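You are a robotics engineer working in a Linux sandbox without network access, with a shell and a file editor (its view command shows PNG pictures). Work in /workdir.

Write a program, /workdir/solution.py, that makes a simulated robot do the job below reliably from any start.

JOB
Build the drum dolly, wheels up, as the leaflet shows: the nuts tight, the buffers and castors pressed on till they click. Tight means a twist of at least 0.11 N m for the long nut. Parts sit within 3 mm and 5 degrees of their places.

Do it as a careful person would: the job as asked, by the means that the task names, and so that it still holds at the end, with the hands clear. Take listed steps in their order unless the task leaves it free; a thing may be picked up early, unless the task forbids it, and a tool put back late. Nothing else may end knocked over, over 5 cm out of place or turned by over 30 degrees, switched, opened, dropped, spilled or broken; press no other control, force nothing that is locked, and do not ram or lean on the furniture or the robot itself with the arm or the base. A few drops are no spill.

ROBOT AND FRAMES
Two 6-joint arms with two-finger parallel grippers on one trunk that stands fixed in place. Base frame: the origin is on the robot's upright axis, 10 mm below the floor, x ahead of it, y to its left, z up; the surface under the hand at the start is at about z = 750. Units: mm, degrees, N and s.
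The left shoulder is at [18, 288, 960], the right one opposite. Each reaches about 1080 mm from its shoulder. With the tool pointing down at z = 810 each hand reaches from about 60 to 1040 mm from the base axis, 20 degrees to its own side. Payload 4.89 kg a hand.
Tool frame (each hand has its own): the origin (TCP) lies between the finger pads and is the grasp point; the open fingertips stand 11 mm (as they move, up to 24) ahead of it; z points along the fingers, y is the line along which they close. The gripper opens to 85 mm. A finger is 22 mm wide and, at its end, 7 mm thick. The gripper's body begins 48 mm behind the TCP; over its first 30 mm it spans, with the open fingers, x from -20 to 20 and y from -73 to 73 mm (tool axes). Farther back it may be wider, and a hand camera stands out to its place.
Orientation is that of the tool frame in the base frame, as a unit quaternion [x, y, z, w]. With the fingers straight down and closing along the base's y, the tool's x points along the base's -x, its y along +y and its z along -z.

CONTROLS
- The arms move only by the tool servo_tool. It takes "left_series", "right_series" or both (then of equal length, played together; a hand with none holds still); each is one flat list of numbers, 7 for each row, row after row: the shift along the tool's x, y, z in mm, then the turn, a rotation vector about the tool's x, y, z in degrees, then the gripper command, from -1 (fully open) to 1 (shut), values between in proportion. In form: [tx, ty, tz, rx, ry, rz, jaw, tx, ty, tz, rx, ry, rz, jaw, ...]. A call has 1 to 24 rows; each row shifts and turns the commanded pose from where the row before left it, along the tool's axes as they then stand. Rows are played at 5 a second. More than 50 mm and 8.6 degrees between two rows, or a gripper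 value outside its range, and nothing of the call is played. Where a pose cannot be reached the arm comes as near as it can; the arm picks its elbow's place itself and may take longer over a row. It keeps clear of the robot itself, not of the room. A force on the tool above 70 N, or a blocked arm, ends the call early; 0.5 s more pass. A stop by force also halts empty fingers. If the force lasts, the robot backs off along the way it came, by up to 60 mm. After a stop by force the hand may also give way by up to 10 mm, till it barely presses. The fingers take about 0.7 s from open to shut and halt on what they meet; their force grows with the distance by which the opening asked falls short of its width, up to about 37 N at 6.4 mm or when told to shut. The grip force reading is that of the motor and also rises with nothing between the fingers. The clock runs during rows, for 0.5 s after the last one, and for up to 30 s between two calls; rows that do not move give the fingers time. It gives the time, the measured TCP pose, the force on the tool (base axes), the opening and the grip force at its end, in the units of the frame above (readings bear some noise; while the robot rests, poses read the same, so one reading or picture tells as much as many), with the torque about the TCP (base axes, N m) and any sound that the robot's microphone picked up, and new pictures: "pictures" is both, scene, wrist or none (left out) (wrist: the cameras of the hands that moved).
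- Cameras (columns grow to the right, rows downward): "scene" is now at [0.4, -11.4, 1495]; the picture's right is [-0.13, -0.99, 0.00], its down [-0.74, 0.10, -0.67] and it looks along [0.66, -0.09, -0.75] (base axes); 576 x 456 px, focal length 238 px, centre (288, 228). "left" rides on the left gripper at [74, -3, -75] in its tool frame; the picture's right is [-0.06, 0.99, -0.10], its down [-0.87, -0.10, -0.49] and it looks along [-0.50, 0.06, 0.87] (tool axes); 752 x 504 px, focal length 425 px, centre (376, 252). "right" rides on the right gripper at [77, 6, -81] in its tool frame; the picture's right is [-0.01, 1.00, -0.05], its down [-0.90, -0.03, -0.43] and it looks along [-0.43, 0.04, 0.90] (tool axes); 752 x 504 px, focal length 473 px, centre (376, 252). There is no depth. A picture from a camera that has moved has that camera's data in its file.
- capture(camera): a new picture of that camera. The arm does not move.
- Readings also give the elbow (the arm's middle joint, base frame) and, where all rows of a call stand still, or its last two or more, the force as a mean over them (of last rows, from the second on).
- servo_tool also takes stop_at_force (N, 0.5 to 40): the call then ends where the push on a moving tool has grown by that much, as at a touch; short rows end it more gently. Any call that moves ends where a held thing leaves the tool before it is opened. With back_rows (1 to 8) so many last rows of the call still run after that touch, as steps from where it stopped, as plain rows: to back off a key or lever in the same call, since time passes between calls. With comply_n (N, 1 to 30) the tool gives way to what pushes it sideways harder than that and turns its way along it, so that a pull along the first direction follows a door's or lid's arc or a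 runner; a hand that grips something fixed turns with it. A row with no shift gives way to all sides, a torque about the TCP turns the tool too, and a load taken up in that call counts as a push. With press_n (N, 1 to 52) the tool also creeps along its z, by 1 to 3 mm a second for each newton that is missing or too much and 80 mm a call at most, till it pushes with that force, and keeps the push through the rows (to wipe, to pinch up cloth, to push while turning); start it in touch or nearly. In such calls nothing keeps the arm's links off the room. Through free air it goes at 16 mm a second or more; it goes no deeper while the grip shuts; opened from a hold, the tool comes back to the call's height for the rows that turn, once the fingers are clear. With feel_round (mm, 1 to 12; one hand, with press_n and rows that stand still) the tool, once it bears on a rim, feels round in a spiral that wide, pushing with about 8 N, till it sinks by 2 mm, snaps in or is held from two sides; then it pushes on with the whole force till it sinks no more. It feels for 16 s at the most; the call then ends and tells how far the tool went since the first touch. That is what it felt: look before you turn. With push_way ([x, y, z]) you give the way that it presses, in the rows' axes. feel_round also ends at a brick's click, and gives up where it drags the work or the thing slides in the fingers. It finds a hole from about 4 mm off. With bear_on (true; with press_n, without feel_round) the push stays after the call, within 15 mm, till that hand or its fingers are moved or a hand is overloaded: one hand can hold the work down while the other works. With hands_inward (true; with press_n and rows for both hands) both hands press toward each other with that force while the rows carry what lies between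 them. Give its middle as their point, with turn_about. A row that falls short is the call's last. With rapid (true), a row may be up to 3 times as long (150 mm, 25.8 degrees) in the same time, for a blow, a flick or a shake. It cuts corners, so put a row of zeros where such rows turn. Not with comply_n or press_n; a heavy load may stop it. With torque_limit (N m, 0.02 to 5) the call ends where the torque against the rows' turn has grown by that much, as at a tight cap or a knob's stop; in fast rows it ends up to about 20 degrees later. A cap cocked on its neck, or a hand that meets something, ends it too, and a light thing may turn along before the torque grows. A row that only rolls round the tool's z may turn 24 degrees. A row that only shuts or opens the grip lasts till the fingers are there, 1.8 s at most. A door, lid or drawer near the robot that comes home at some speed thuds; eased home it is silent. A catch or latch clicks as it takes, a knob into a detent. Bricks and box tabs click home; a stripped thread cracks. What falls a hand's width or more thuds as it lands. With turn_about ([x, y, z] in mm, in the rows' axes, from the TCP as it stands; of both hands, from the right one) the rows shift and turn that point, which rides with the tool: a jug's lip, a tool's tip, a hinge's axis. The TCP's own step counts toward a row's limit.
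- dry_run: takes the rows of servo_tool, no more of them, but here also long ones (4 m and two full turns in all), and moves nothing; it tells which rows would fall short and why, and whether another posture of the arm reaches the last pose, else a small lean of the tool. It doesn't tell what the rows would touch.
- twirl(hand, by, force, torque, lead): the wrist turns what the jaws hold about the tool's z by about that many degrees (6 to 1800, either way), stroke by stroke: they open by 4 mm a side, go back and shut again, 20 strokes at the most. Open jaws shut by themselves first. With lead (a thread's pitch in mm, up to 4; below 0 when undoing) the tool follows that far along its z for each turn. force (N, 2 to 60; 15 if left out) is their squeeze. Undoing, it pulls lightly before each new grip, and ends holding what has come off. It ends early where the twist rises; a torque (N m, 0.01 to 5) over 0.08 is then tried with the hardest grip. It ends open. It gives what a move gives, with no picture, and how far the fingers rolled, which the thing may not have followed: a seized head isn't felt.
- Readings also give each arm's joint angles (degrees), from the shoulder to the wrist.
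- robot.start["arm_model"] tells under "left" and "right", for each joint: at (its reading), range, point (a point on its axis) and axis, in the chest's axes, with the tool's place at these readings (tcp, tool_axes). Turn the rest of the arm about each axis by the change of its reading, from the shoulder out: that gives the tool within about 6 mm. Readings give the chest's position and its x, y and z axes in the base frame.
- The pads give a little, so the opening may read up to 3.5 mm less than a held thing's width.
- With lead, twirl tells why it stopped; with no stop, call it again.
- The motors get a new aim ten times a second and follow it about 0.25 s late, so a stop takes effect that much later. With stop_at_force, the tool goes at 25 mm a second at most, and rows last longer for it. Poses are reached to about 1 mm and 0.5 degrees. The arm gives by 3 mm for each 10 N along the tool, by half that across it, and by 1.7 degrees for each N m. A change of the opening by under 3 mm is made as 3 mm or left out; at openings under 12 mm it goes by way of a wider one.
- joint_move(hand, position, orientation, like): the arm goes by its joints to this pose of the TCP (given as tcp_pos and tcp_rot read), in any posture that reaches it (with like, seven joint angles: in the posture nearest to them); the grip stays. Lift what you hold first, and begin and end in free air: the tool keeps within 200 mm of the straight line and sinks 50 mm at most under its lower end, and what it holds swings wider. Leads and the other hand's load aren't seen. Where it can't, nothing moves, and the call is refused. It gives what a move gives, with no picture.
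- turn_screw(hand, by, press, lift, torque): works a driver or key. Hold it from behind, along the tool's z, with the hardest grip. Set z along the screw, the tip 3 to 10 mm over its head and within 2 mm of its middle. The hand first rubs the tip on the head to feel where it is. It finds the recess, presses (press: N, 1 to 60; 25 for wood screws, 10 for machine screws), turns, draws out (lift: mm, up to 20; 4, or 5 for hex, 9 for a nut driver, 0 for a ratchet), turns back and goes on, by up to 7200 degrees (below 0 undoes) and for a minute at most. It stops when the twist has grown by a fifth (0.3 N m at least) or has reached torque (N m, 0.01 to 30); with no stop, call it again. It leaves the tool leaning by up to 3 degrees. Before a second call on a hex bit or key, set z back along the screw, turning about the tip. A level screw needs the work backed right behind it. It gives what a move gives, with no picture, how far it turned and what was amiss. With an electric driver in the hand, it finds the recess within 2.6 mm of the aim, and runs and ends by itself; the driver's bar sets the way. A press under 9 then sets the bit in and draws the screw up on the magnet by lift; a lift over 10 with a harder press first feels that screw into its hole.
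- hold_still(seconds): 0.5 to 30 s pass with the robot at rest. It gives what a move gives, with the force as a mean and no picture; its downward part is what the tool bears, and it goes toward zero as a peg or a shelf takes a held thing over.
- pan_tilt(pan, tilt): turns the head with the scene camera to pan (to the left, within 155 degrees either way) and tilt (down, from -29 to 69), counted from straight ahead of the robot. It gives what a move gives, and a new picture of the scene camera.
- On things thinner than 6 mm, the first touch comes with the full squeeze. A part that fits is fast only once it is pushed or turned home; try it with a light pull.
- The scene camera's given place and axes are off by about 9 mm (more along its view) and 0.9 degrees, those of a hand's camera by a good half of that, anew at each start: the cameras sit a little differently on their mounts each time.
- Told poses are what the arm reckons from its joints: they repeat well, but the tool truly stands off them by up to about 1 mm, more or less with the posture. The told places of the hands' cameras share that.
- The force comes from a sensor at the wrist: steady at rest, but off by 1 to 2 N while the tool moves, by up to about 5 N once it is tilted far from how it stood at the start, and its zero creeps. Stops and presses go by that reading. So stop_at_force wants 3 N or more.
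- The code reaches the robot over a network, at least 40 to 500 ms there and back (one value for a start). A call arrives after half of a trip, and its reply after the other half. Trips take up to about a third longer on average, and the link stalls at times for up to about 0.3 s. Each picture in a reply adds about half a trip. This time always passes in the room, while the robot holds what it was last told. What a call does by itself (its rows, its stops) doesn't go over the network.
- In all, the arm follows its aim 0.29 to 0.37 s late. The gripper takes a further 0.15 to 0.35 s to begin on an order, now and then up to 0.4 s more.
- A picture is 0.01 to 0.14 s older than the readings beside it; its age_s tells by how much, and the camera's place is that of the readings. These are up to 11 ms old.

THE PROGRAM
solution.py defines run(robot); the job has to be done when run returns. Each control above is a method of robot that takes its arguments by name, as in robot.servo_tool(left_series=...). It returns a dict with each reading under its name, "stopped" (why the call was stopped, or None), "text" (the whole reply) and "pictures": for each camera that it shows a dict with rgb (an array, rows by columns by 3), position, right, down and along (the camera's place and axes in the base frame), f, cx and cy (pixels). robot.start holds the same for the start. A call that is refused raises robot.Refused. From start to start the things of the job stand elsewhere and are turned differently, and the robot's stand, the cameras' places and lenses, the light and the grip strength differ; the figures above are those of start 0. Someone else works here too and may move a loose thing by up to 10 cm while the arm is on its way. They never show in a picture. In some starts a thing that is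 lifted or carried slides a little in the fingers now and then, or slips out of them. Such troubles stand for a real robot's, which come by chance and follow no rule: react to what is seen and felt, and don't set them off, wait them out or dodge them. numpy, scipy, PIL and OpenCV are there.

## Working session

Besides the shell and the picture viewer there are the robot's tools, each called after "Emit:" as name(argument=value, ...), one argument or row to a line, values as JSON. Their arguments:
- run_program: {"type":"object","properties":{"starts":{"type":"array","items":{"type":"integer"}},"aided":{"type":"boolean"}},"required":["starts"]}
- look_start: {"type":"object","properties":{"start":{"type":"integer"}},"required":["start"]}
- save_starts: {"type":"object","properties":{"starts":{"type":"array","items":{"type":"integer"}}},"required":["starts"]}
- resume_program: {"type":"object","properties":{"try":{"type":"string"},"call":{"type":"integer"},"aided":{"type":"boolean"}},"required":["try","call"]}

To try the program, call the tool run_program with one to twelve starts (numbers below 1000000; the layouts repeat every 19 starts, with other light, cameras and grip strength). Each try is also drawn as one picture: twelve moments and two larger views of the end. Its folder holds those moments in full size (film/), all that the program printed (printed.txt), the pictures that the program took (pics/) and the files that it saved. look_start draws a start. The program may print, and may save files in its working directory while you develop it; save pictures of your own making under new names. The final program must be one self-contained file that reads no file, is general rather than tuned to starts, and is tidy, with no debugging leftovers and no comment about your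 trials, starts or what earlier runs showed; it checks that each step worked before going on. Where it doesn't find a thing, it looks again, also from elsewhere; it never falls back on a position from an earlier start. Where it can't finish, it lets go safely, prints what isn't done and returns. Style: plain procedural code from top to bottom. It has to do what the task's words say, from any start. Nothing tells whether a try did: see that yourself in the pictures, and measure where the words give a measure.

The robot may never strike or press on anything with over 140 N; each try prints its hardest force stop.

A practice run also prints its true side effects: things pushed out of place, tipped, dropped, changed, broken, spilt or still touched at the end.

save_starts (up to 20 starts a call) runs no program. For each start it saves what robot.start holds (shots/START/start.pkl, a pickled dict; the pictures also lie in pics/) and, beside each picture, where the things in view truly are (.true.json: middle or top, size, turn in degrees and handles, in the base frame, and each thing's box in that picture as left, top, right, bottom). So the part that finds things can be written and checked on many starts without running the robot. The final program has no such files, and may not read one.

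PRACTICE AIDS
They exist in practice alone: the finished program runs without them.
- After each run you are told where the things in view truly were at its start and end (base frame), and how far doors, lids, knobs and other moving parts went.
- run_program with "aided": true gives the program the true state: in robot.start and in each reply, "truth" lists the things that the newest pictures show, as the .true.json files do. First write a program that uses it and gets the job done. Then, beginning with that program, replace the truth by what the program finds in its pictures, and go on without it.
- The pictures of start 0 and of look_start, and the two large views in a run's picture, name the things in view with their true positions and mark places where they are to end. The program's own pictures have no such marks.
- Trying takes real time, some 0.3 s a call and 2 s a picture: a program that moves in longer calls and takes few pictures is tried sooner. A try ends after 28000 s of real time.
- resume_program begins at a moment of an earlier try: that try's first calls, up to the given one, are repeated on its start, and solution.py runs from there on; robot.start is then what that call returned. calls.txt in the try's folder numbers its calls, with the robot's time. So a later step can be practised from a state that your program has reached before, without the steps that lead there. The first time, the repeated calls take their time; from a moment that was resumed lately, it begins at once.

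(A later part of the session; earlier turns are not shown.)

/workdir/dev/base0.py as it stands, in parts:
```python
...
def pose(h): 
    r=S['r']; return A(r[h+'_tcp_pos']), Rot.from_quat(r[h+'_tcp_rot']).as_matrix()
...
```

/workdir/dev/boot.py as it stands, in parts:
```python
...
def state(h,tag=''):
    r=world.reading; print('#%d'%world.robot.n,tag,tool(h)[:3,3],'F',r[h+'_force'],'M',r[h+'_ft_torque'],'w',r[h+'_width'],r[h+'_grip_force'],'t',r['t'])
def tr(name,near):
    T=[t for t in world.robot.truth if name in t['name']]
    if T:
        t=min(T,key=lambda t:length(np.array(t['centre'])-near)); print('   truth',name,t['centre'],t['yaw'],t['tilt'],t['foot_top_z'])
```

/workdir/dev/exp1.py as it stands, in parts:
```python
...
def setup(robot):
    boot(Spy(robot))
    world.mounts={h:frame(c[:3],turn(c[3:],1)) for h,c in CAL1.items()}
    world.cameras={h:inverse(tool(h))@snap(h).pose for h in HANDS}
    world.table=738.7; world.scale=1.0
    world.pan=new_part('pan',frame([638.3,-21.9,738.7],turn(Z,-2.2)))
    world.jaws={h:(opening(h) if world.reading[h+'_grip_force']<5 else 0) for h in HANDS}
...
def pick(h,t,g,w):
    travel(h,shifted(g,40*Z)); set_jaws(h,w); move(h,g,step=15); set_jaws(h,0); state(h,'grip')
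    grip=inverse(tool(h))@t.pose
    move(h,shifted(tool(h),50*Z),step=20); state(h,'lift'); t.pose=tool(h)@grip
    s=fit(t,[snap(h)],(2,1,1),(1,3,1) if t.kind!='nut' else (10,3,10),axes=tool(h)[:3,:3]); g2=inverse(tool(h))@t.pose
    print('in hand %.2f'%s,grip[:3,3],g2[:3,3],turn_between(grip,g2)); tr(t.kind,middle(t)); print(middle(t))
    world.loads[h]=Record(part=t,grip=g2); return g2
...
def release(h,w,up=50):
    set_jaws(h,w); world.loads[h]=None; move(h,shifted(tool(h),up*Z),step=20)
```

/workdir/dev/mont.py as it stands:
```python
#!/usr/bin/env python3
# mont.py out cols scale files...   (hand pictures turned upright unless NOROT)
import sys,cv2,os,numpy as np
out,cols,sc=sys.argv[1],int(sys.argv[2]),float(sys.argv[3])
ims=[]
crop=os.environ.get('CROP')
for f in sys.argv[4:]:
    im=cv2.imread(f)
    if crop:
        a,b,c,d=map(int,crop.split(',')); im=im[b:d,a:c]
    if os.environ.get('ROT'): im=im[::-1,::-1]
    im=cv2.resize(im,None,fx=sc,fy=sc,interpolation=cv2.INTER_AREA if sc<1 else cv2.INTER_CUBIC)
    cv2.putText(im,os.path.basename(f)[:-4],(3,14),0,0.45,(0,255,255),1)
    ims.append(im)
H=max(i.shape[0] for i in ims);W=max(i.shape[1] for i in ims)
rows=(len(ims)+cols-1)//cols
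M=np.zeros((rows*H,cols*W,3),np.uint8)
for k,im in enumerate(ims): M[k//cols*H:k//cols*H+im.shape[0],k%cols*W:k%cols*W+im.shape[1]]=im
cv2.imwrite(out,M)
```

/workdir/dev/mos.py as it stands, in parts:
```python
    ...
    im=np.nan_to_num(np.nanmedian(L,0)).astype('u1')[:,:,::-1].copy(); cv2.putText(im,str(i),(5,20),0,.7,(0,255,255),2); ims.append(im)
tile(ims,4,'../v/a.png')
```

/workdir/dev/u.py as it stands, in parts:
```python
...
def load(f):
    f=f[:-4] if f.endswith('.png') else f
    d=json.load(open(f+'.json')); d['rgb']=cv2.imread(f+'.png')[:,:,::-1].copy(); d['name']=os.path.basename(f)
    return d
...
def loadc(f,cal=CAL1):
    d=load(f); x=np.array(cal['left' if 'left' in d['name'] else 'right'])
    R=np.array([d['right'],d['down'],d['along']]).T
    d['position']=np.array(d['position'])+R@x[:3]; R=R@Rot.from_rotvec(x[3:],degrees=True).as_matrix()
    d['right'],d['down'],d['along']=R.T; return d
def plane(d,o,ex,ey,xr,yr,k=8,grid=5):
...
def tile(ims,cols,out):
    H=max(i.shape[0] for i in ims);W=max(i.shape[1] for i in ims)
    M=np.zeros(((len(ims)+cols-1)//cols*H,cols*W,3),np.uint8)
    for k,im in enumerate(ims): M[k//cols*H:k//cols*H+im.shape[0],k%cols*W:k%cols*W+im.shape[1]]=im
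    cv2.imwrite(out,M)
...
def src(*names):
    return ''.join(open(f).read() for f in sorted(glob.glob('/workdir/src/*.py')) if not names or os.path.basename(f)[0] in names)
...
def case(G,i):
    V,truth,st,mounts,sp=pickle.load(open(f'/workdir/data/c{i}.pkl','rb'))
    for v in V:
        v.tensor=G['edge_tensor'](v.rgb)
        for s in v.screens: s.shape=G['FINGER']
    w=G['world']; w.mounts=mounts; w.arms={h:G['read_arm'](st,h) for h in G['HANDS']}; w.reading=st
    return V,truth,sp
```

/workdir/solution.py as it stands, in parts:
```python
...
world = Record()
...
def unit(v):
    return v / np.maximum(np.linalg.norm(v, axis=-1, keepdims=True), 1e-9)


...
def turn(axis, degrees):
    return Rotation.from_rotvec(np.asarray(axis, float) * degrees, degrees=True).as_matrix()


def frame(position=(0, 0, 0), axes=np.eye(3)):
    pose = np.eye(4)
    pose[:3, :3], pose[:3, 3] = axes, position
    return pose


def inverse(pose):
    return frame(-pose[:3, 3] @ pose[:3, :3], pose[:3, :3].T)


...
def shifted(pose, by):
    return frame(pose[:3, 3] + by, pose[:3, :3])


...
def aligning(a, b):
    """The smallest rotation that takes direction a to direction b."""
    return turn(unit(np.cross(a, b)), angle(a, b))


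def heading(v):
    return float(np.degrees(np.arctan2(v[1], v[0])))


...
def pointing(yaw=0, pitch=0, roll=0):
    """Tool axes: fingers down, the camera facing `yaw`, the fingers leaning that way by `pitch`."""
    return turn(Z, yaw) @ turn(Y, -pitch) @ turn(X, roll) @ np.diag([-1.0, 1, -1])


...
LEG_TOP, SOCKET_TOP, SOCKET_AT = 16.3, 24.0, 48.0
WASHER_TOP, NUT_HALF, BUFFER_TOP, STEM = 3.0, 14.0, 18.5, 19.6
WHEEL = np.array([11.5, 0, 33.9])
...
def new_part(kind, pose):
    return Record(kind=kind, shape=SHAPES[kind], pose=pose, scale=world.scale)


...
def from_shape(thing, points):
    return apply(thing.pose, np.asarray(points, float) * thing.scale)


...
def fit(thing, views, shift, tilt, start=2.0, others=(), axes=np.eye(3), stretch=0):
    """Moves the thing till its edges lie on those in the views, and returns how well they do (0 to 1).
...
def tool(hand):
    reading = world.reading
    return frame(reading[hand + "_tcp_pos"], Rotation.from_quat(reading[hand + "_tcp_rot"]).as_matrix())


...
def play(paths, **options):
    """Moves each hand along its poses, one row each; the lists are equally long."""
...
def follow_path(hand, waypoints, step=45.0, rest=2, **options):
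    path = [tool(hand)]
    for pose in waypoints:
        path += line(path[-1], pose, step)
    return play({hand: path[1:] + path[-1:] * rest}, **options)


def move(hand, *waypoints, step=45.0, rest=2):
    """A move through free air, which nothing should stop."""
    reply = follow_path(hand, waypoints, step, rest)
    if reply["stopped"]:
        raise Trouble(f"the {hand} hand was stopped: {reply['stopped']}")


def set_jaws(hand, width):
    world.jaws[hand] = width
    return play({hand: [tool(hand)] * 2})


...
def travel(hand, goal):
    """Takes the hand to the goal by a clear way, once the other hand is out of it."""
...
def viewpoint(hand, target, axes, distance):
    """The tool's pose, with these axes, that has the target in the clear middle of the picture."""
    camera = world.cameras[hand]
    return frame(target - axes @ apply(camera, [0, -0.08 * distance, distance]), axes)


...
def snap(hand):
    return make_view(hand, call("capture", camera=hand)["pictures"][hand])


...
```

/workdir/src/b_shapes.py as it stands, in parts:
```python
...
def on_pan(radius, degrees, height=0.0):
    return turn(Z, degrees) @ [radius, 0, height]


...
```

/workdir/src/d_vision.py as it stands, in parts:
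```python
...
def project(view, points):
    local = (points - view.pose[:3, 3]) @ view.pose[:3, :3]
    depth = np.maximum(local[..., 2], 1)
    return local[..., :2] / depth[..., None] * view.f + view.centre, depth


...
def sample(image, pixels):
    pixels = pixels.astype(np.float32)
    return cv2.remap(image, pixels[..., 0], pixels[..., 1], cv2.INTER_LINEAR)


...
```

View /workdir/v/a.png

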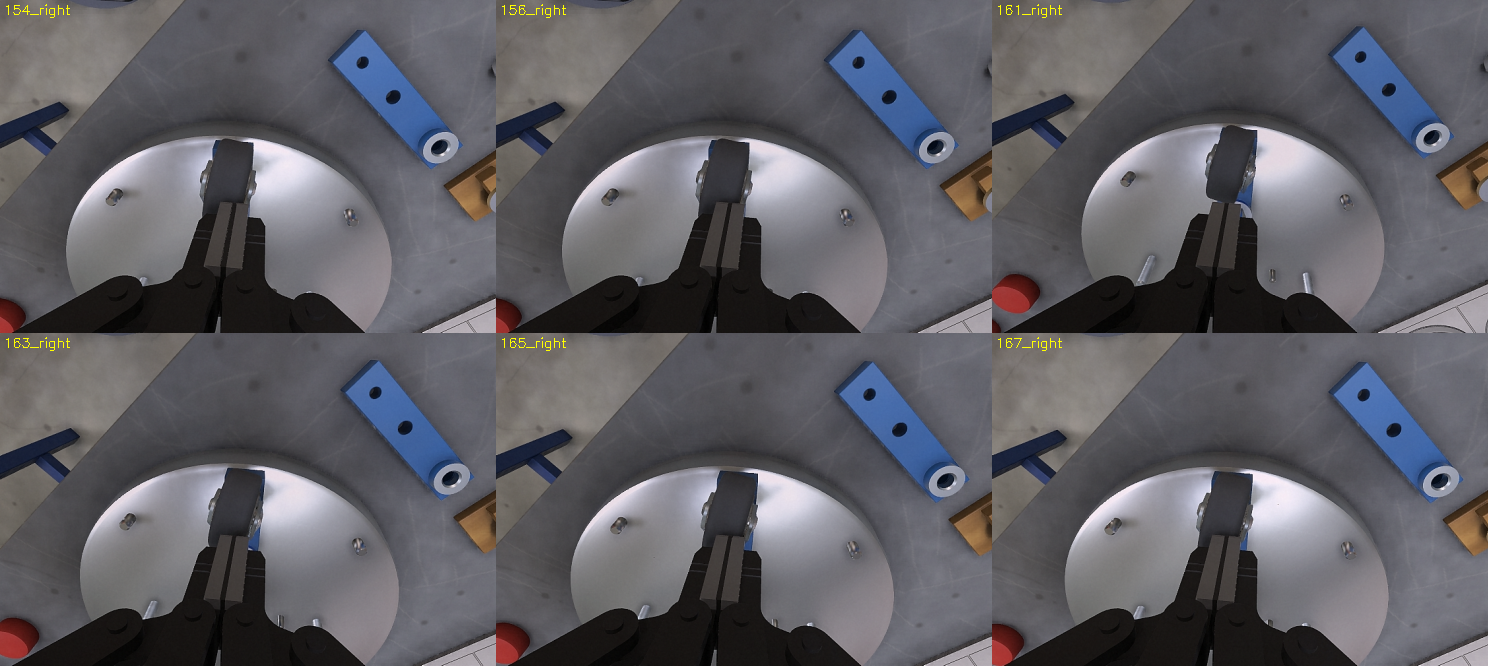

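```bash
cd /workdir && cat > dev/t.py <<'E'
def run(robot):
    setup(robot); h='right'
    world.pan.pose=frame([638.2,-22.4,738.7],turn(Z,-2.1))
    seat=frame([588.8,29.5,766.5],turn(Z,134.5))
    leg=new_part('leg',seat); nut=new_part('nut',shifted(seat,33*Z)); world.parts=[leg,nut]
    set_jaws('left',85)
    c=new_part('castor',np.eye(4)); at=np.array([645,-398,752.])
    V=[]
    for yaw,p in ((0,-15),(40,15)):
        travel(h,viewpoint(h,at,pointing(yaw,p),190)); V.append(snap(h))
    R=turn(Z,-154)@turn(X,94); c.pose=frame(at-R@c.shape.middle,R); fit(c,V,5,5,3)
    u=-c.pose[:3,2]; R=pointing(heading(u)+180,-45)
    wc=from_shape(c,WHEEL); corner=np.r_[wc[:2],world.table+2]; tipc=corner+11*unit(unit(u*[1,1,0])+Z)
    grip=pick(h,c,frame(tipc-23*R[:,2],R),56)
    sock=from_shape(leg,[SOCKET_AT,0,SOCKET_TOP])
    R2=pointing(45,45); Rn=R2@grip[:3,:3]; Rn=aligning(Rn[:,2],Z)@Rn
    g=frame(sock+Z*(STEM+3),Rn)@inverse(grip); travel(h,shifted(g,40*Z))
    for off,kw in (((1.5,0),{}),((0,2.5),{}),((-2.5,0),{}),((3.5,0),{}),((3.5,0),dict(feel_round=5)),((0,-4),dict(feel_round=5)),((0,0),{})):
        move(h,shifted(g,np.r_[off,0]),rest=3)
        r=play({h:[tool(h)]*12},press_n=8,push_way=list(-tool(h)[2,:3]),**kw); state(h,'press %s %s'%(off,kw)); print('collar',(tool(h)@grip)[:3,3]-sock); snap(h); tr('castor',sock)
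        move(h,shifted(tool(h),Z*(g[2,3]-tool(h)[2,3])),step=10)
    r=play({h:[tool(h)]*12},press_n=8,push_way=list(-tool(h)[2,:3]))
    set_jaws(h,56); world.loads[h]=None; move(h,shifted(tool(h),-50*tool(h)[:3,2]),step=20); snap(h); tr('castor',sock)
    c.pose=frame(sock+Z,Rn); world.parts.append(c); set_jaws(h,0)
    T=frame(from_shape(c,WHEEL)+Z*(24-10),pointing(-45))
    travel(h,shifted(T,60*Z)); move(h,shifted(T,34*Z))
    for f in (10,15,18,21,25,30,35,40,45,50):
        r=play({h:[tool(h)]*5},press_n=f); state(h,'press %d'%f); snap(h); tr('castor',sock)
        if r.get('heard'): break
    r=play({h:[tool(h)]*5},press_n=52); state(h,'press 52'); snap(h); tr('castor',sock); tr('pan',sock)
    move(h,shifted(T,40*Z)); set_jaws(h,42); move(h,T,step=15); set_jaws(h,0); state(h,'regrip')
    T=tool(h); r=play({h:[frame(sock,turn(Z,10*t))@frame(-sock)@T for t in np.linspace(0,1,10)[1:]]},torque_limit=0.2); state(h,'turned'); snap(h); tr('castor',sock); tr('pan',sock)
    r=follow_path(h,[shifted(tool(h),4*Z)],step=.5,rest=0,stop_at_force=5); state(h,'pull'); snap(h); tr('castor',sock); tr('pan',sock)
    release(h,45); snap(h); tr('castor',sock); tr('pan',sock)
E
cat src/*.py dev/boot.py dev/exp1.py dev/t.py > solution.py
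```

```text
(no output)
```

Emit:
resume_program(
  try="009_start1",
  call=89,
  aided=true,
)

```text
start 1: the program ran to its end; ended at 407 s after 71 calls; force stops 0; side effects: none; picture: runs/015_start1/film.png
truly, at the start (base frame, mm): dolly pan middle [638.0, -22.0, 769.0], turned -92.0 degrees; dolly leg middle [603.0, 172.0, 751.0], turned 5.0 degrees; thick washer middle [701.0, 361.0, 758.0], turned -87.0 degrees; dolly leg middle [601.0, 333.0, 751.0], turned 66.0 degrees; thick washer middle [705.0, 302.0, 758.0], turned 76.0 degrees; dolly leg middle [888.0, 420.0, 751.0], turned -96.0 degrees; thick washer middle [707.0, 250.0, 758.0], turned -82.0 degrees; dolly leg middle [505.0, 341.0, 751.0], turned -104.0 degrees; thick washer middle [715.0, 194.0, 758.0], turned 89.0 degrees; long nut middle [925.0, 311.0, 747.0], turned -169.0 degrees; swivel castor middle [924.0, -253.0, 752.0], turned -79.0 degrees; round buffer middle [528.0, -253.0, 749.0], turned 174.0 degrees; long nut middle [508.0, 177.0, 747.0], turned 24.0 degrees; swivel castor middle [645.0, -398.0, 752.0], turned -154.0 degrees; round buffer middle [929.0, -423.0, 749.0], turned 159.0 degrees; long nut middle [637.0, 244.0, 747.0], turned 28.0 degrees
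truly, at the end (base frame, mm): dolly pan middle [638.0, -25.0, 769.0], turned -92.0 degrees; dolly leg middle [603.0, 172.0, 751.0], turned 5.0 degrees; dolly leg middle [582.0, 33.0, 779.0], turned 135.0 degrees; dolly leg middle [888.0, 420.0, 751.0], turned -96.0 degrees; thick washer middle [589.0, 27.0, 784.0], turned -131.0 degrees; dolly leg middle [505.0, 341.0, 751.0], turned -104.0 degrees; swivel castor middle [924.0, -253.0, 752.0], turned -79.0 degrees; round buffer middle [528.0, -253.0, 749.0], turned 174.0 degrees; long nut middle [588.0, 27.0, 800.0], turned -53.0 degrees; swivel castor middle [548.0, 67.0, 807.0], turned 136.0 degrees; long nut middle [637.0, 244.0, 747.0], turned 28.0 degrees; round buffer middle [619.0, -240.0, 749.0], turned -105.0 degrees; long nut middle [764.0, 250.0, 747.0], turned -76.0 degrees; swivel castor middle [744.0, -321.0, 770.0], turned -170.0 degrees; ribbed strip middle [705.0, 278.0, 748.0], turned -87.0 degrees; folded blue shorts middle [500.0, 631.0, 762.0], turned -89.0 degrees
0 [772.0, 845.0]
   [37 servo_tool t=360.5] {'stopped': 'stopped in row 12 (right hand): it sank and bears again, or is held from two sides; the commanded pose is now ', 'the right tool went since the first touch': [-0.6, -0.3, -16.0]}
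#37 press (0, -4) {'feel_round': 5} [534.9  58.  831.7] F [0.2, -0.5, 0.7] M [-0.06, 0.02, 0.06] w 40.0 36.7 t 360.5
collar [-0.79 -2.46  0.07]
   truth castor [548.0, 66.0, 809.0] 135.0 0 [772.0, 845.0]
#41 press (0, 0) {} [536.2  60.4 836.5] F [-0.8, -4.5, 6.7] M [-0.13, -0.18, 0.0] w 40.0 36.8 t 367.1
collar [ 0.19 -0.71  4.67]
   truth castor [548.0, 68.0, 814.0] 135.0 3 [776.0, 851.0]
   truth castor [547.0, 66.0, 809.0] 136.0 0 [772.0, 845.0]
#51 press 10 [547.8  72.9 868.7] F [-0.9, -0.2, 10.7] M [0.05, 0.06, -0.03] w 0.0 26.7 t 384.9
   truth castor [548.0, 67.0, 808.0] 136.0 0 [772.0, 845.0]
#53 press 15 [548.   73.5 868.2] F [-1.5, 0.4, 14.4] M [0.03, 0.07, -0.02] w 0.0 26.4 t 386.9
   truth castor [547.0, 67.0, 808.0] 136.0 1 [771.0, 845.0]
#55 press 18 [547.8  74.3 867.6] F [-2.2, 1.8, 18.2] M [0.1, 0.1, -0.02] w 0.0 26.7 t 388.8
   truth castor [547.0, 67.0, 808.0] 136.0 2 [770.0, 845.0]
   [57 servo_tool t=390.7] {'heard': 'snap'}
#57 press 21 [547.7  73.7 867.3] F [-3.6, -0.9, 20.7] M [-0.05, 0.13, -0.02] w 0.0 27.0 t 390.7
   truth castor [547.0, 67.0, 807.0] 136.0 1 [770.0, 844.0]
#59 press 52 [547.6  73.8 867. ] F [-11.0, -7.0, 52.3] M [-0.19, 0.25, -0.03] w 0.0 26.2 t 392.6
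   truth castor [547.0, 67.0, 807.0] 136.0 1 [770.0, 844.0]
   truth pan [638.0, -25.0, 769.0] -92.0 0 [739.0, 799.0]
#64 regrip [545.4  69.2 826.7] F [-0.5, -0.9, 0.6] M [0.03, 0.03, 0.01] w 23.1 36.9 t 400.3
   [65 servo_tool t=401.3] {'stopped': 'stopped in row 3 (right hand): the torque grew by the amount asked; the commanded pose is now the measured one'}
#65 turned [545.3  69.1 826.7] F [-0.4, -1.2, 0.2] M [0.09, -0.03, 0.17] w 22.9 37.0 t 401.3
   truth castor [548.0, 67.0, 807.0] 136.0 0 [771.0, 844.0]
   truth pan [638.0, -25.0, 769.0] -92.0 0 [739.0, 799.0]
   [67 servo_tool t=403.3] {'stopped': 'stopped in row 6 (right hand): the force on the tool changed by as much as was asked; the commanded pose now l'}
#67 pull [545.3  69.1 826.7] F [-0.6, -1.0, 0.3] M [0.07, 0.0, 0.02] w 22.9 36.6 t 403.3
   truth castor [548.0, 67.0, 807.0] 136.0 0 [771.0, 844.0]
   truth pan [638.0, -25.0, 769.0] -92.0 0 [739.0, 799.0]
   truth castor [548.0, 67.0, 807.0] 136.0 0 [771.0, 844.0]
   truth pan [638.0, -25.0, 769.0] -92.0 0 [739.0, 799.0]
```

```bash
cd /workdir && head -24 runs/015_start1/printed.txt | cut -c1-250
```

```text
#12 grip [ 632.3 -377.2  764.8] F [-0.7, -0.7, 1.1] M [0.12, 0.0, 0.19] w 40.0 36.5 t 299.6
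#13 lift [ 631.5 -377.1  815.2] F [-0.5, -1.0, -0.1] M [0.1, 0.03, 0.15] w 40.0 36.7 t 301.3
in hand 0.74 [ 20.12 -11.09  38.6 ] [ 20.89 -11.43  38.92] [ 0.18 -0.16  0.59]
   truth castor [645.0, -398.0, 802.0] -155.0 93 [786.0, 818.0]
[ 644.99 -398.44  801.32]
#17 press (1.5, 0) {} [537.6  61.9 833.9] F [-3.1, 0.4, 0.5] M [-0.03, 0.13, 0.08] w 40.0 37.2 t 310.8
collar [1.28 1.06 1.94]
   truth castor [550.0, 70.0, 810.0] 135.0 2 [773.0, 847.0]
#21 press (0, 2.5) {} [536.7  62.7 832.7] F [2.6, -1.5, 1.1] M [-0.17, -0.15, 0.02] w 40.0 36.5 t 317.3
collar [0.55 1.13 0.78]
   truth castor [549.0, 71.0, 809.0] 134.0 1 [772.0, 846.0]
#25 press (-2.5, 0) {} [534.2  61.2 850.6] F [0.0, -0.3, 6.7] M [-0.09, -0.08, 0.03] w 40.0 36.9 t 323.9
collar [-1.95  0.43 18.73]
   truth castor [546.0, 70.0, 827.0] 135.0 1 [790.0, 864.0]
#29 press (3.5, 0) {} [538.4  62.  844.4] F [-1.9, 2.7, -0.5] M [0.07, 0.14, 0.09] w 40.0 37.2 t 330.0
collar [ 1.82  1.06 12.32]
   truth castor [550.0, 70.0, 821.0] 135.0 2 [783.0, 858.0]
   [33 servo_tool t=353.4] {'the right tool went since the first touch': [-2.7, -5.3, -1.2]}
#33 press (3.5, 0) {'feel_round': 5} [535.9  56.4 831.6] F [6.9, -5.5, 8.2] M [-0.2, -0.34, -0.02] w 40.0 36.5 t 353.4
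collar [ 0.12 -4.14 -0.08]
   truth castor [548.0, 65.0, 808.0] 137.0 0 [772.0, 845.0]
   [37 servo_tool t=360.5] {'stopped': 'stopped in row 12 (right hand): it sank and bears again, or is held from two sides; the commanded pose is now ', 'the right tool went since the first touch': [-0.6, -0.3, -16.0]}
#37 press (0, -4) {'feel_round': 5} [534.9  58.  831.7] F [0.2, -0.5, 0.7] M [-0.06, 0.02, 0.06] w 40.0 36.7 t 360.5
collar [-0.79 -2.46  0.07]
```

```bash
cd /workdir/dev && cat > mos2.py <<'E'
from u import *
import sys,warnings
warnings.simplefilter('ignore')
exec(src())
ims=[]
for i in map(int,sys.argv[1:]):
    V,truth,sp=case(globals(),i)
    pan=[t for t in truth if t['name']=='dolly pan'][0]; tz=pan['foot_top_z'][0]; c=pan['centre']
    xs,ys=np.mgrid[1200:350:-1.7,650:-650:-1.7]
    P=np.dstack([xs,ys,xs*0+tz+14]); L=[];E=[]
    for v in V:
        m=np.ones(v.rgb.shape[:2],np.float32)
        for s in v.screens:
            for b in s.shape.solids: cv2.fillConvexPoly(m,cv2.convexHull(project(v,from_shape(s,b.corners))[0].astype(np.int32)),0)
        px=project(v,P)[0]; im=sample(v.rgb,px).astype('f4'); bad=sample(m,px)<1; im[bad]=np.nan; L.append(im)
        e=v.tensor[...,0]+v.tensor[...,2]; e=e/(e+6); e=sample(cv2.GaussianBlur(e,(0,0),1),px); e=cv2.GaussianBlur(e*~bad,(0,0),3); e[bad]=np.nan; E.append(e)
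    im=np.nan_to_num(np.nanmedian(L,0)).astype('u1')[:,:,::-1].copy(); cv2.putText(im,str(i),(5,20),0,.7,(0,255,255),2); ims.append(im)
    e=np.nan_to_num(np.nanmedian(E,0)); ims.append(cv2.applyColorMap(np.clip(e*1000,0,255).astype('u1'),cv2.COLORMAP_TURBO))
    print(i,len(truth),[sum(k in t['name'] for t in truth) for k in ('leg','washer','nut','buffer','castor')],set(t['name'] for t in truth))
tile(ims,2,'../v/a.png')
E
time python3 mos2.py 2 3 14
```

```text
2 20 [4, 4, 3, 4, 4] {'dolly leg', 'thick washer', 'swivel castor', 'long nut', 'dolly pan', 'round buffer'}
3 17 [4, 4, 3, 2, 3] {'dolly leg', 'thick washer', 'swivel castor', 'long nut', 'dolly pan', 'round buffer'}
14 21 [4, 4, 4, 4, 4] {'dolly leg', 'thick washer', 'swivel castor', 'long nut', 'dolly pan', 'round buffer'}
real	0m4.827s
user	0m4.373s
sys	0m0.752s
```

View /workdir/v/a.png

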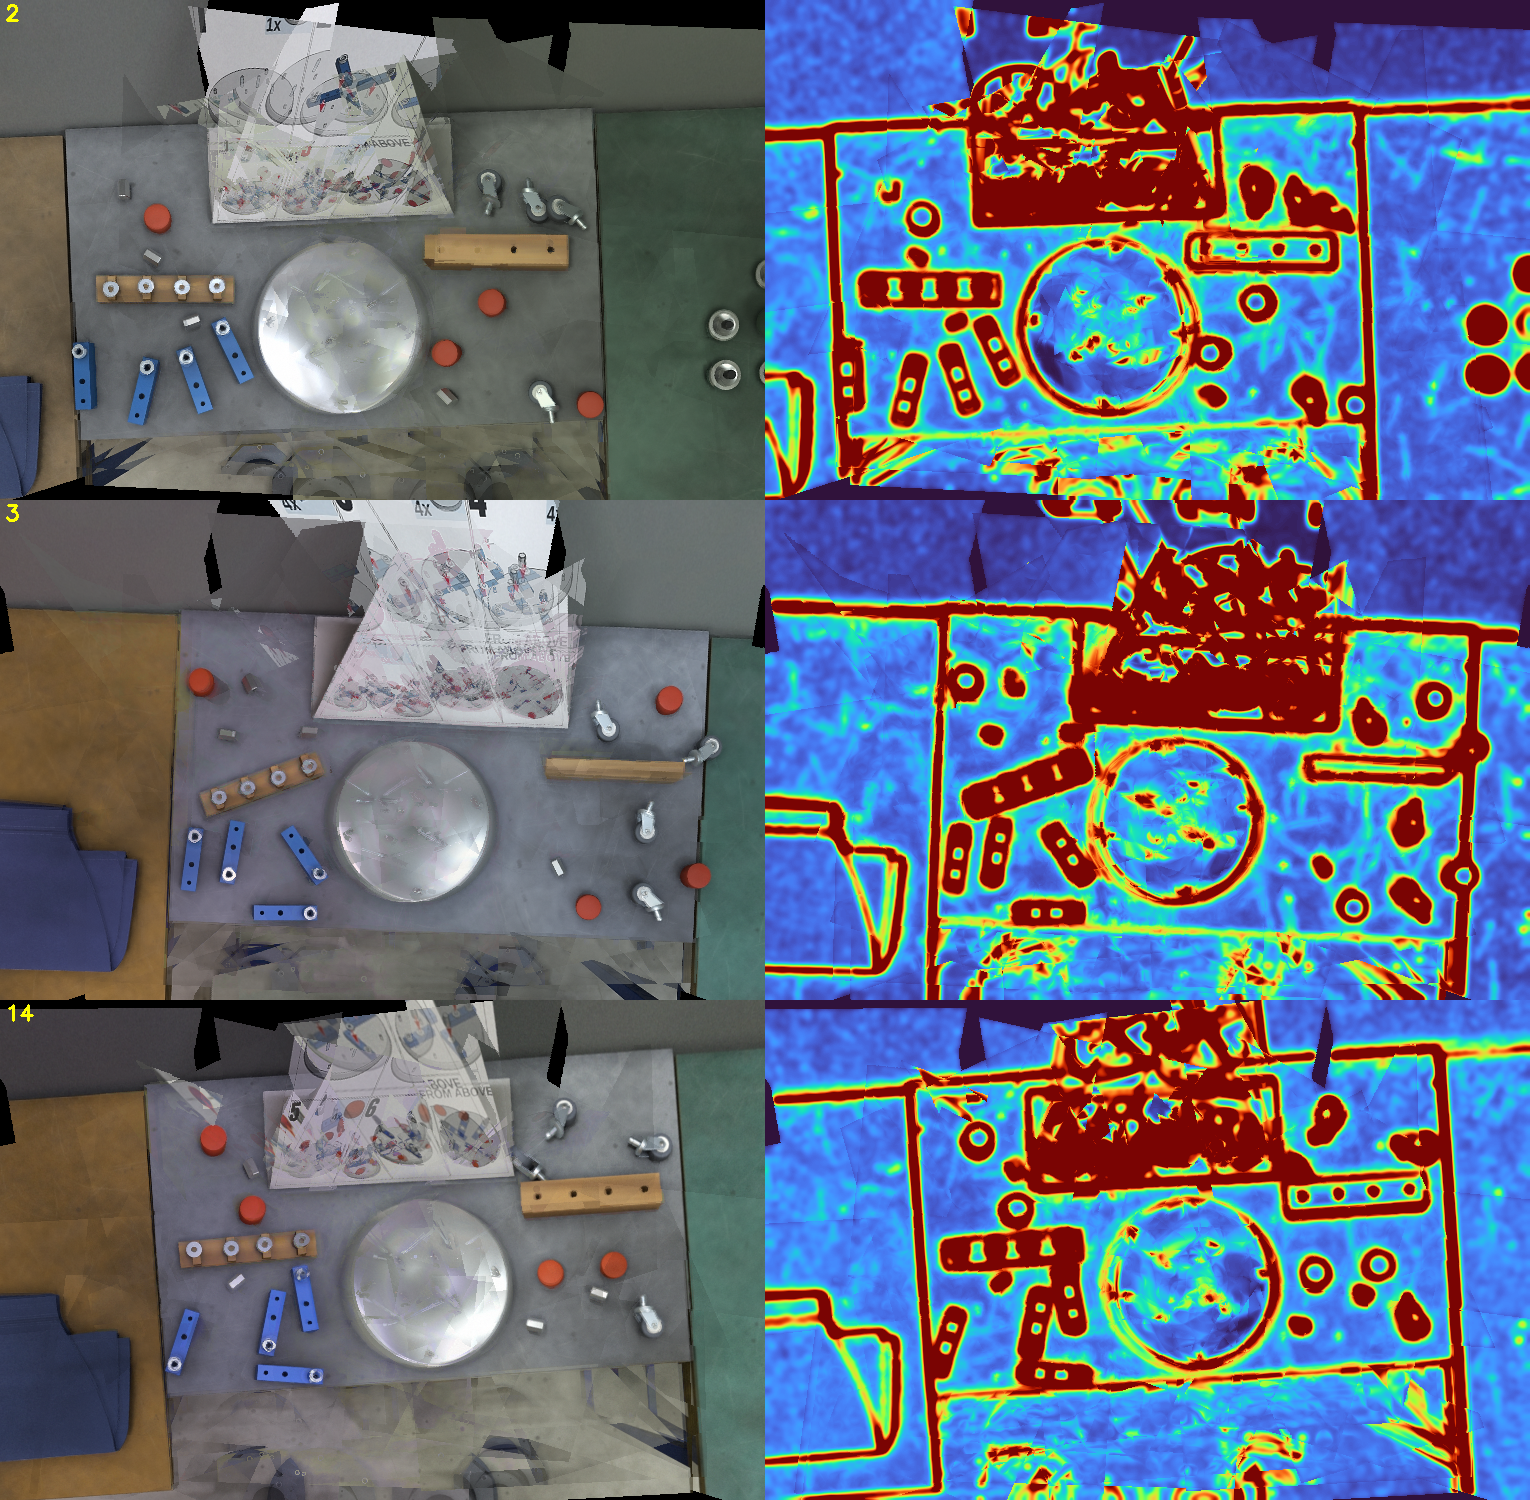

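```bash
cd /workdir/dev && sed -n 1,28p dims.py | cut -c1-220; python3 - <<'E'
import json,glob
for i in range(19):
    S={}
    for f in glob.glob(f'../shots/{i}/pics/*.true.json'):
        for t in json.load(open(f))['things']: S.setdefault(t['name'],set()).add(tuple(t['size']))
    import pickle,sys
    from types import SimpleNamespace
    for t in pickle.load(open(f'../data/c{i}.pkl','rb'))[1]: S.setdefault(t['name'],set()).add(tuple(t['size']))
    print(i,{k[-6:]:[tuple(map(int,s)) for s in v] for k,v in S.items() if k[-6:] in('ly pan','buffer',' strip',' block','castor','ly leg') or 'leaf' in k})
E
cd .. ; CROP=250,120,520,330 python3 dev/mont.py v/a.png 2 2.8 runs/012_start1/pics/{126,128,160,163}_right.png
```

```text
from u import *
import sys
exec(src('a','b','c','d'))
def mk(d): return Record(rgb=d['rgb'],tensor=edge_tensor(d['rgb']),pose=frame(d['position'],np.array([d['right'],d['down'],d['along']]).T),f=d['f'],centre=np.array([d['cx'],d['cy']])-.5,screens=[])
p='../runs/006_start1/pics/';q='../runs/004_start1/pics/'
def V(*n): return [mk(loadc(x)) for x in n]
def polar(r,a,z=0): return np.array([r*np.cos(np.radians(a)),r*np.sin(np.radians(a)),z])
def pan(R=141,H=26.5,ch=2,rs=72,ds=4.1,hs=59.5,rp=40,dp=3.5,hp=40,rr=122,dr=4,hr=40):
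    s=[turned([(R,0),(R,H-ch),(R-ch,H)],sides=72)]
    for a in range(0,360,90):
        s+=[turned([(ds,H),(ds,hs-.8),(ds-.8,hs)],polar(rs,a+45),sides=16),turned([(dp,H),(dp,hp-1.5),(dp-1.5,hp)],polar(rp,a+45),sides=16),turned([(dr,H),(dr,hr-1.5),(dr-1.5,hr)],polar(rr,a),sides=16)]
    return union(s)
def leg(a=-47,b=63,w=13,h=16.5,xp=-32,dp=4,ds=4.7,xs=48,ro=11.5,ri=6.3,hs=24):
    return union([box((a,b),(-w,w),(0,h)),turned([(ro,h),(ro,hs)],(xs,0,0))],[ring(dp,[xp,0,h]),ring(ds,[0,0,h]),ring(ri,[xs,0,hs])])
def nut(r=9.8,h=13.2,ri=4.5): return union([turned([(r,-h),(r,h)],sides=6)],[ring(ri,Z*(h+.5)),ring(ri,-Z*(h+.5),-Z)])
def washer(r=13,h=3,ri=4.7): return union([turned([(r,0),(r,h)])],[ring(ri,Z*h)])
def buffer(r=22,h=20.5,c=1): return union([turned([(r,0),(r,h-c),(r-c,h)],sides=32)])
def castor(sl=19.5,sr=4.8,tr=2.5,cr=13.7,ch=8.7,tx=11.5,wz=35,wr=19.5,ww=8,wc=3,hr=12.3,fy=11.5,fw=11.8,ar=3.7):
    ax=turn(X,90)
    plate=[(-fw,ch),(fw,ch),(tx+7.5,wz-3),(tx+3.7,wz+6),(tx-1,wz+7),(tx-7.3,wz+4.8)]
    s=[turned([(tr,-sl),(sr-.6,2-sl),(sr,4-sl),(sr,0)]),turned([(cr-2,0),(cr,2),(cr,ch-2.5),(cr-1.5,ch)]),
       turned([(wr-wc,-ww),(wr-.3*wc,.3*wc-ww),(wr,wc-ww),(wr,ww-wc),(wr-.3*wc,ww-.3*wc),(wr-wc,ww)],(tx,0,wz),ax,28)]
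    r=[]
    for k in(-1,1):
        s.append(solid(np.array([(x,k*y,z) for x,z in plate for y in(fy-1.5,fy)])));r+=[ring(hr,[tx,k*(ww+.3),wz],k*Y,24),ring(ar,[tx,k*(fy+.3),wz],k*Y,10)]
    return union(s,r)
ex=polar(1,-154);ez=np.array([ex[1],-ex[0],0])*np.cos(np.radians(4))-[0,0,np.sin(np.radians(4))];Rc=np.c_[ex,np.cross(ez,ex),ez]
jobs={'pan':(pan,frame([638,-22,739],turn(Z,-92)),[p+n+'_right' for n in('028','029','031','034')]+[q+n+'_right' for n in('015','017','020')]),
0 {'ly pan': [(274, 274, 58)], 'ly leg': [(107, 25, 23)], 'castor': [(45, 27, 71)], 'buffer': [(43, 43, 20)]}
1 {'ly pan': [(282, 282, 60)], 'ly leg': [(110, 26, 24)], 'castor': [(46, 27, 73)], 'buffer': [(44, 44, 21)]}
2 {'ly pan': [(291, 291, 62)], 'ly leg': [(114, 27, 25)], 'castor': [(48, 28, 75)], 'buffer': [(45, 45, 21)]}
3 {'ly pan': [(276, 276, 59)], 'ly leg': [(108, 25, 23)], 'castor': [(45, 27, 71)], 'buffer': [(43, 43, 20)]}
4 {'ly pan': [(282, 282, 60)], 'ly leg': [(110, 26, 24)], 'castor': [(46, 27, 73)], 'buffer': [(44, 44, 20)]}
5 {'ly pan': [(276, 276, 59)], 'ly leg': [(108, 25, 23)], 'castor': [(45, 27, 71)], 'buffer': [(43, 43, 20)], ' strip': [(222, 42, 16)]}
6 {'ly pan': [(298, 298, 63)], 'ly leg': [(116, 27, 25)], 'castor': [(49, 29, 77)], 'buffer': [(46, 46, 22)], ' block': [(243, 53, 27)], ' strip': [(215, 41, 16)]}
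7 {'ly pan': [(286, 286, 61)], 'ly leg': [(112, 26, 24)], 'castor': [(47, 28, 74)], 'buffer': [(45, 45, 21)], ' block': [(234, 51, 26)], ' strip': [(232, 44, 17)]}
8 {'ly pan': [(295, 295, 63)], 'ly leg': [(115, 27, 25)], 'castor': [(48, 29, 76)], 'buffer': [(46, 46, 21)]}
9 {'ly pan': [(303, 303, 64)], 'ly leg': [(118, 28, 26)], 'castor': [(49, 29, 78)], 'buffer': [(47, 47, 22)]}
10 {'ly pan': [(296, 296, 63)], 'ly leg': [(116, 27, 25)], 'castor': [(48, 29, 77)], 'buffer': [(46, 46, 22)]}
11 {'ly pan': [(301, 301, 64)], 'ly leg': [(117, 28, 26)], 'castor': [(49, 29, 78)], 'buffer': [(47, 47, 22)]}
12 {'ly pan': [(289, 289, 61)], 'ly leg': [(113, 27, 25)], 'castor': [(47, 28, 75)], 'buffer': [(45, 45, 21)]}
13 {'ly pan': [(276, 276, 59)], 'ly leg': [(108, 25, 23)], 'castor': [(45, 27, 71)], 'buffer': [(43, 43, 20)], ' block': [(225, 49, 25)], ' strip': [(215, 41, 16)]}
14 {'ly pan': [(286, 286, 61)], 'ly leg': [(111, 26, 24)], 'castor': [(47, 28, 74)], 'buffer': [(45, 45, 21)]}
15 {'ly pan': [(296, 296, 63)], 'ly leg': [(115, 27, 25)], 'castor': [(48, 29, 77)], 'buffer': [(46, 46, 22)]}
16 {'ly pan': [(290, 290, 62)], 'ly leg': [(113, 27, 25)], 'castor': [(47, 28, 75)], 'buffer': [(45, 45, 21)], ' strip': [(247, 47, 16)]}
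17 {'ly pan': [(294, 294, 63)], 'ly leg': [(115, 27, 25)], 'castor': [(48, 28, 76)], 'buffer': [(46, 46, 21)]}
18 {'ly pan': [(271, 271, 58)], 'ly leg': [(106, 25, 23)], 'castor': [(44, 26, 70)], 'buffer': [(42, 42, 20)]}
```

View /workdir/v/a.png

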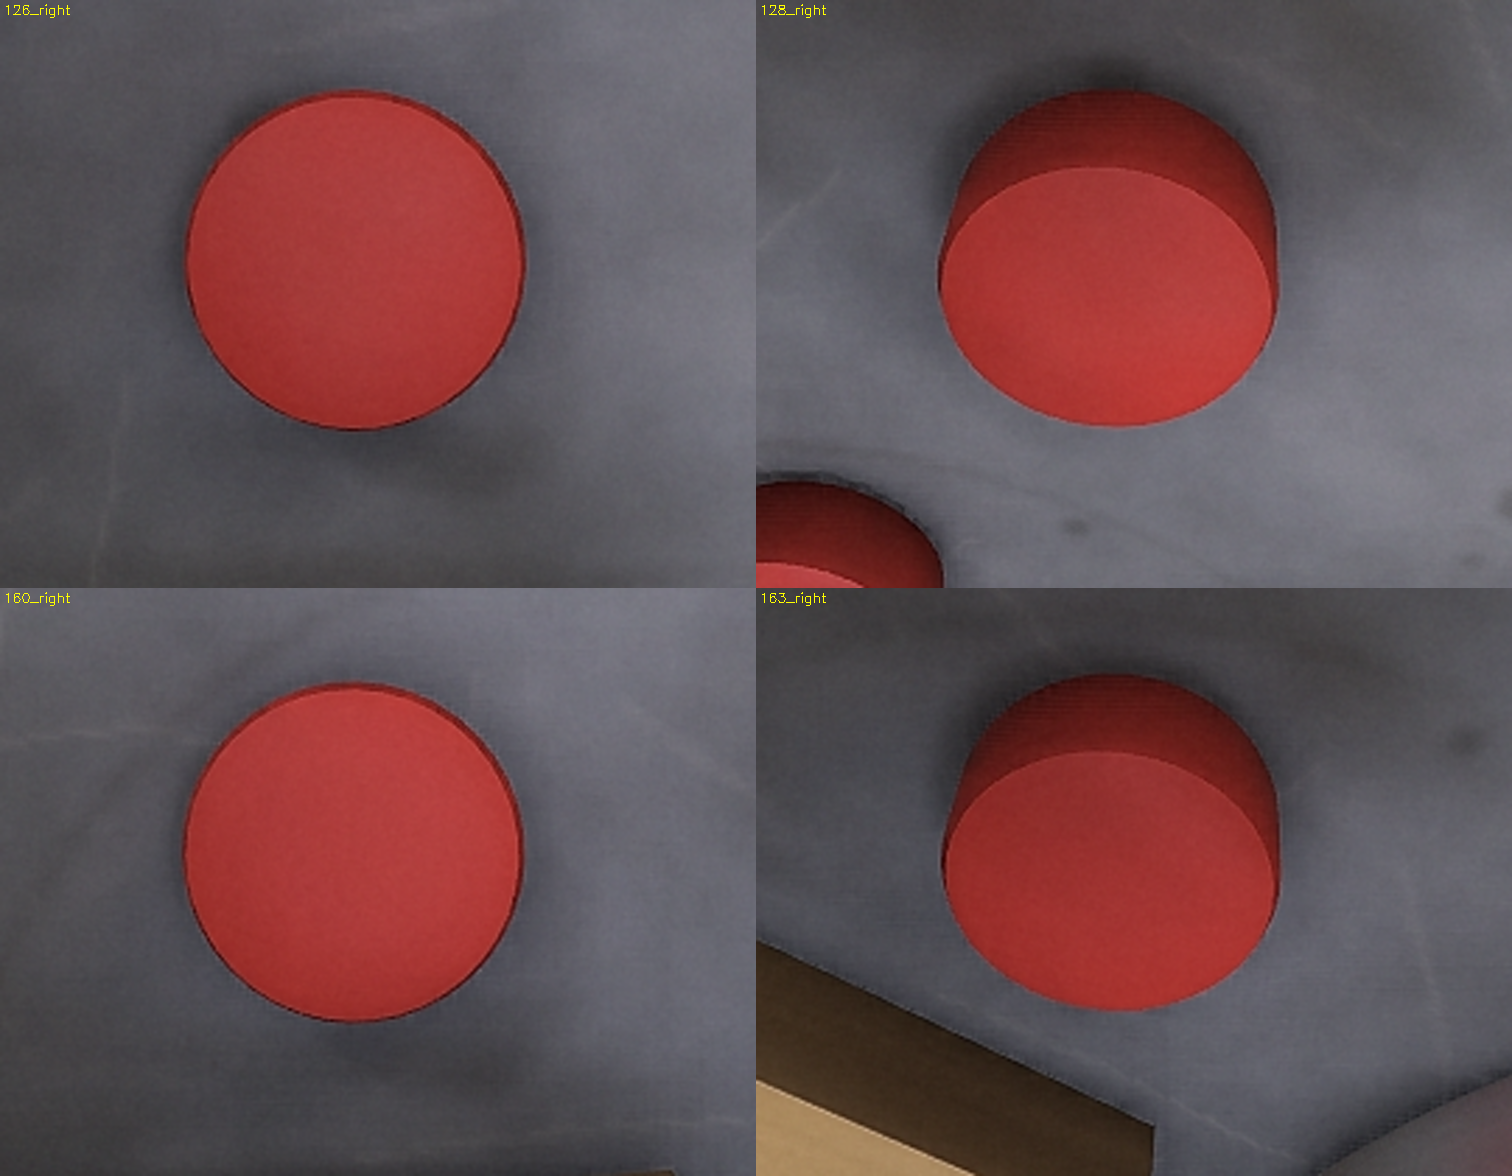

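```bash
cd /workdir/dev && sed -n 28,50p dims.py | cut -c1-260; cat > m1.py <<'E'
from u import *
exec(src())
V,truth,sp=case(globals(),1)
def dd(v): return dict(rgb=v.rgb,position=v.pose[:3,3],right=v.pose[:3,0],down=v.pose[:3,1],along=v.pose[:3,2],f=v.f,cx=v.centre[0]+.5,cy=v.centre[1]+.5)
ex=on_pan(1,-87);ey=on_pan(1,3)
L=[v for v in V if v.hand=='left']; R=[v for v in V if v.hand=='right']
ims=[plane(dd(L[5]),[705,278,756.5],ex,ey,(-130,130),(-35,35),k=5.8,grid=10),plane(dd(L[8]),[705,278,744],ex,ey,(-130,130),(-35,35),k=5.8,grid=10),
plane(dd(L[6]),np.array([705,278,738.7])-ey*22,ex,Z,(-130,130),(-10,30),k=5.8,grid=5)]
d=loadc('../runs/004_start1/pics/020_right'); c=np.array([638.2,-22.3,738.7]); u=unit((d['position']-c)*[1,1,0]); t=np.cross(Z,u)
print(d['position'])
ims.append(np.hstack([plane(d,c+u*141,t,Z,(-30,30),(-5,36),k=10),plane(d,c+on_pan(122.2,-92.1),t,Z,(-40,40),(5,46),k=10)]))
tile(ims,1,'../v/a.png')
E
python3 m1.py
```

```text
jobs={'pan':(pan,frame([638,-22,739],turn(Z,-92)),[p+n+'_right' for n in('028','029','031','034')]+[q+n+'_right' for n in('015','017','020')]),
'leg':(leg,frame([598,325.3,739],turn(Z,66)),[p+n+'_left' for n in('139','141','144','145')]+['../runs/005_start1/pics/012_left']),
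'nut':(nut,frame([508,177,747.5],turn(Z,114)@turn(X,90)),[p+n+'_left' for n in('145','147','148','150')]),
'washer':(washer,frame([707,250,756.5]),[p+n+'_left' for n in('152','153','154','157')]),
'buffer':(buffer,frame([619,-240,739]),[p+n+'_right' for n in('132','134','135')]),
'castor':(castor,frame(np.array([645,-398,752.])-Rc@[8.5,0,17],Rc),[p+n+'_right' for n in('035','037','038','041')]+[q+'027_right',q+'029_right'])}
import inspect
ims=[]
for name in sys.argv[1:]:
    f,T,vs=jobs[name];vs=V(*vs);par={k:float(v.default) for k,v in inspect.signature(f).parameters.items()}
    t=Record(shape=f(),pose=T,scale=1.)
    flat=name in('pan','leg','buffer','washer')
    for it in range(3):
        sc=fit(t,vs,5,(0,0,5) if flat else 5,start=2 if it==0 else .7)
        for k in par:
            ds=np.arange(-1,1.01,.25)*(1.5,.8,.5)[it]; s=[]
            for d in ds:
                try: t.shape=f(**{**par,k:par[k]+d}); s.append(agreement(t,vs))
                except Exception: s.append(0)
            par[k]+=ds[np.argmax(s)];t.shape=f(**par)
    print(name,'%.2f'%sc,t.pose[:3,3],middle(t),heading(t.pose[:3,0]),t.pose[:3,2],{k:round(float(v),1) for k,v in par.items()})
    ims+=[draw(globals(),v,[t],half=190 if name=='pan' else 95,k=1 if name=='pan' else 2) for v in vs[:4]]
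tile(ims,4,'../v/a.png')
[ 449.73 -103.07  821.42]
```

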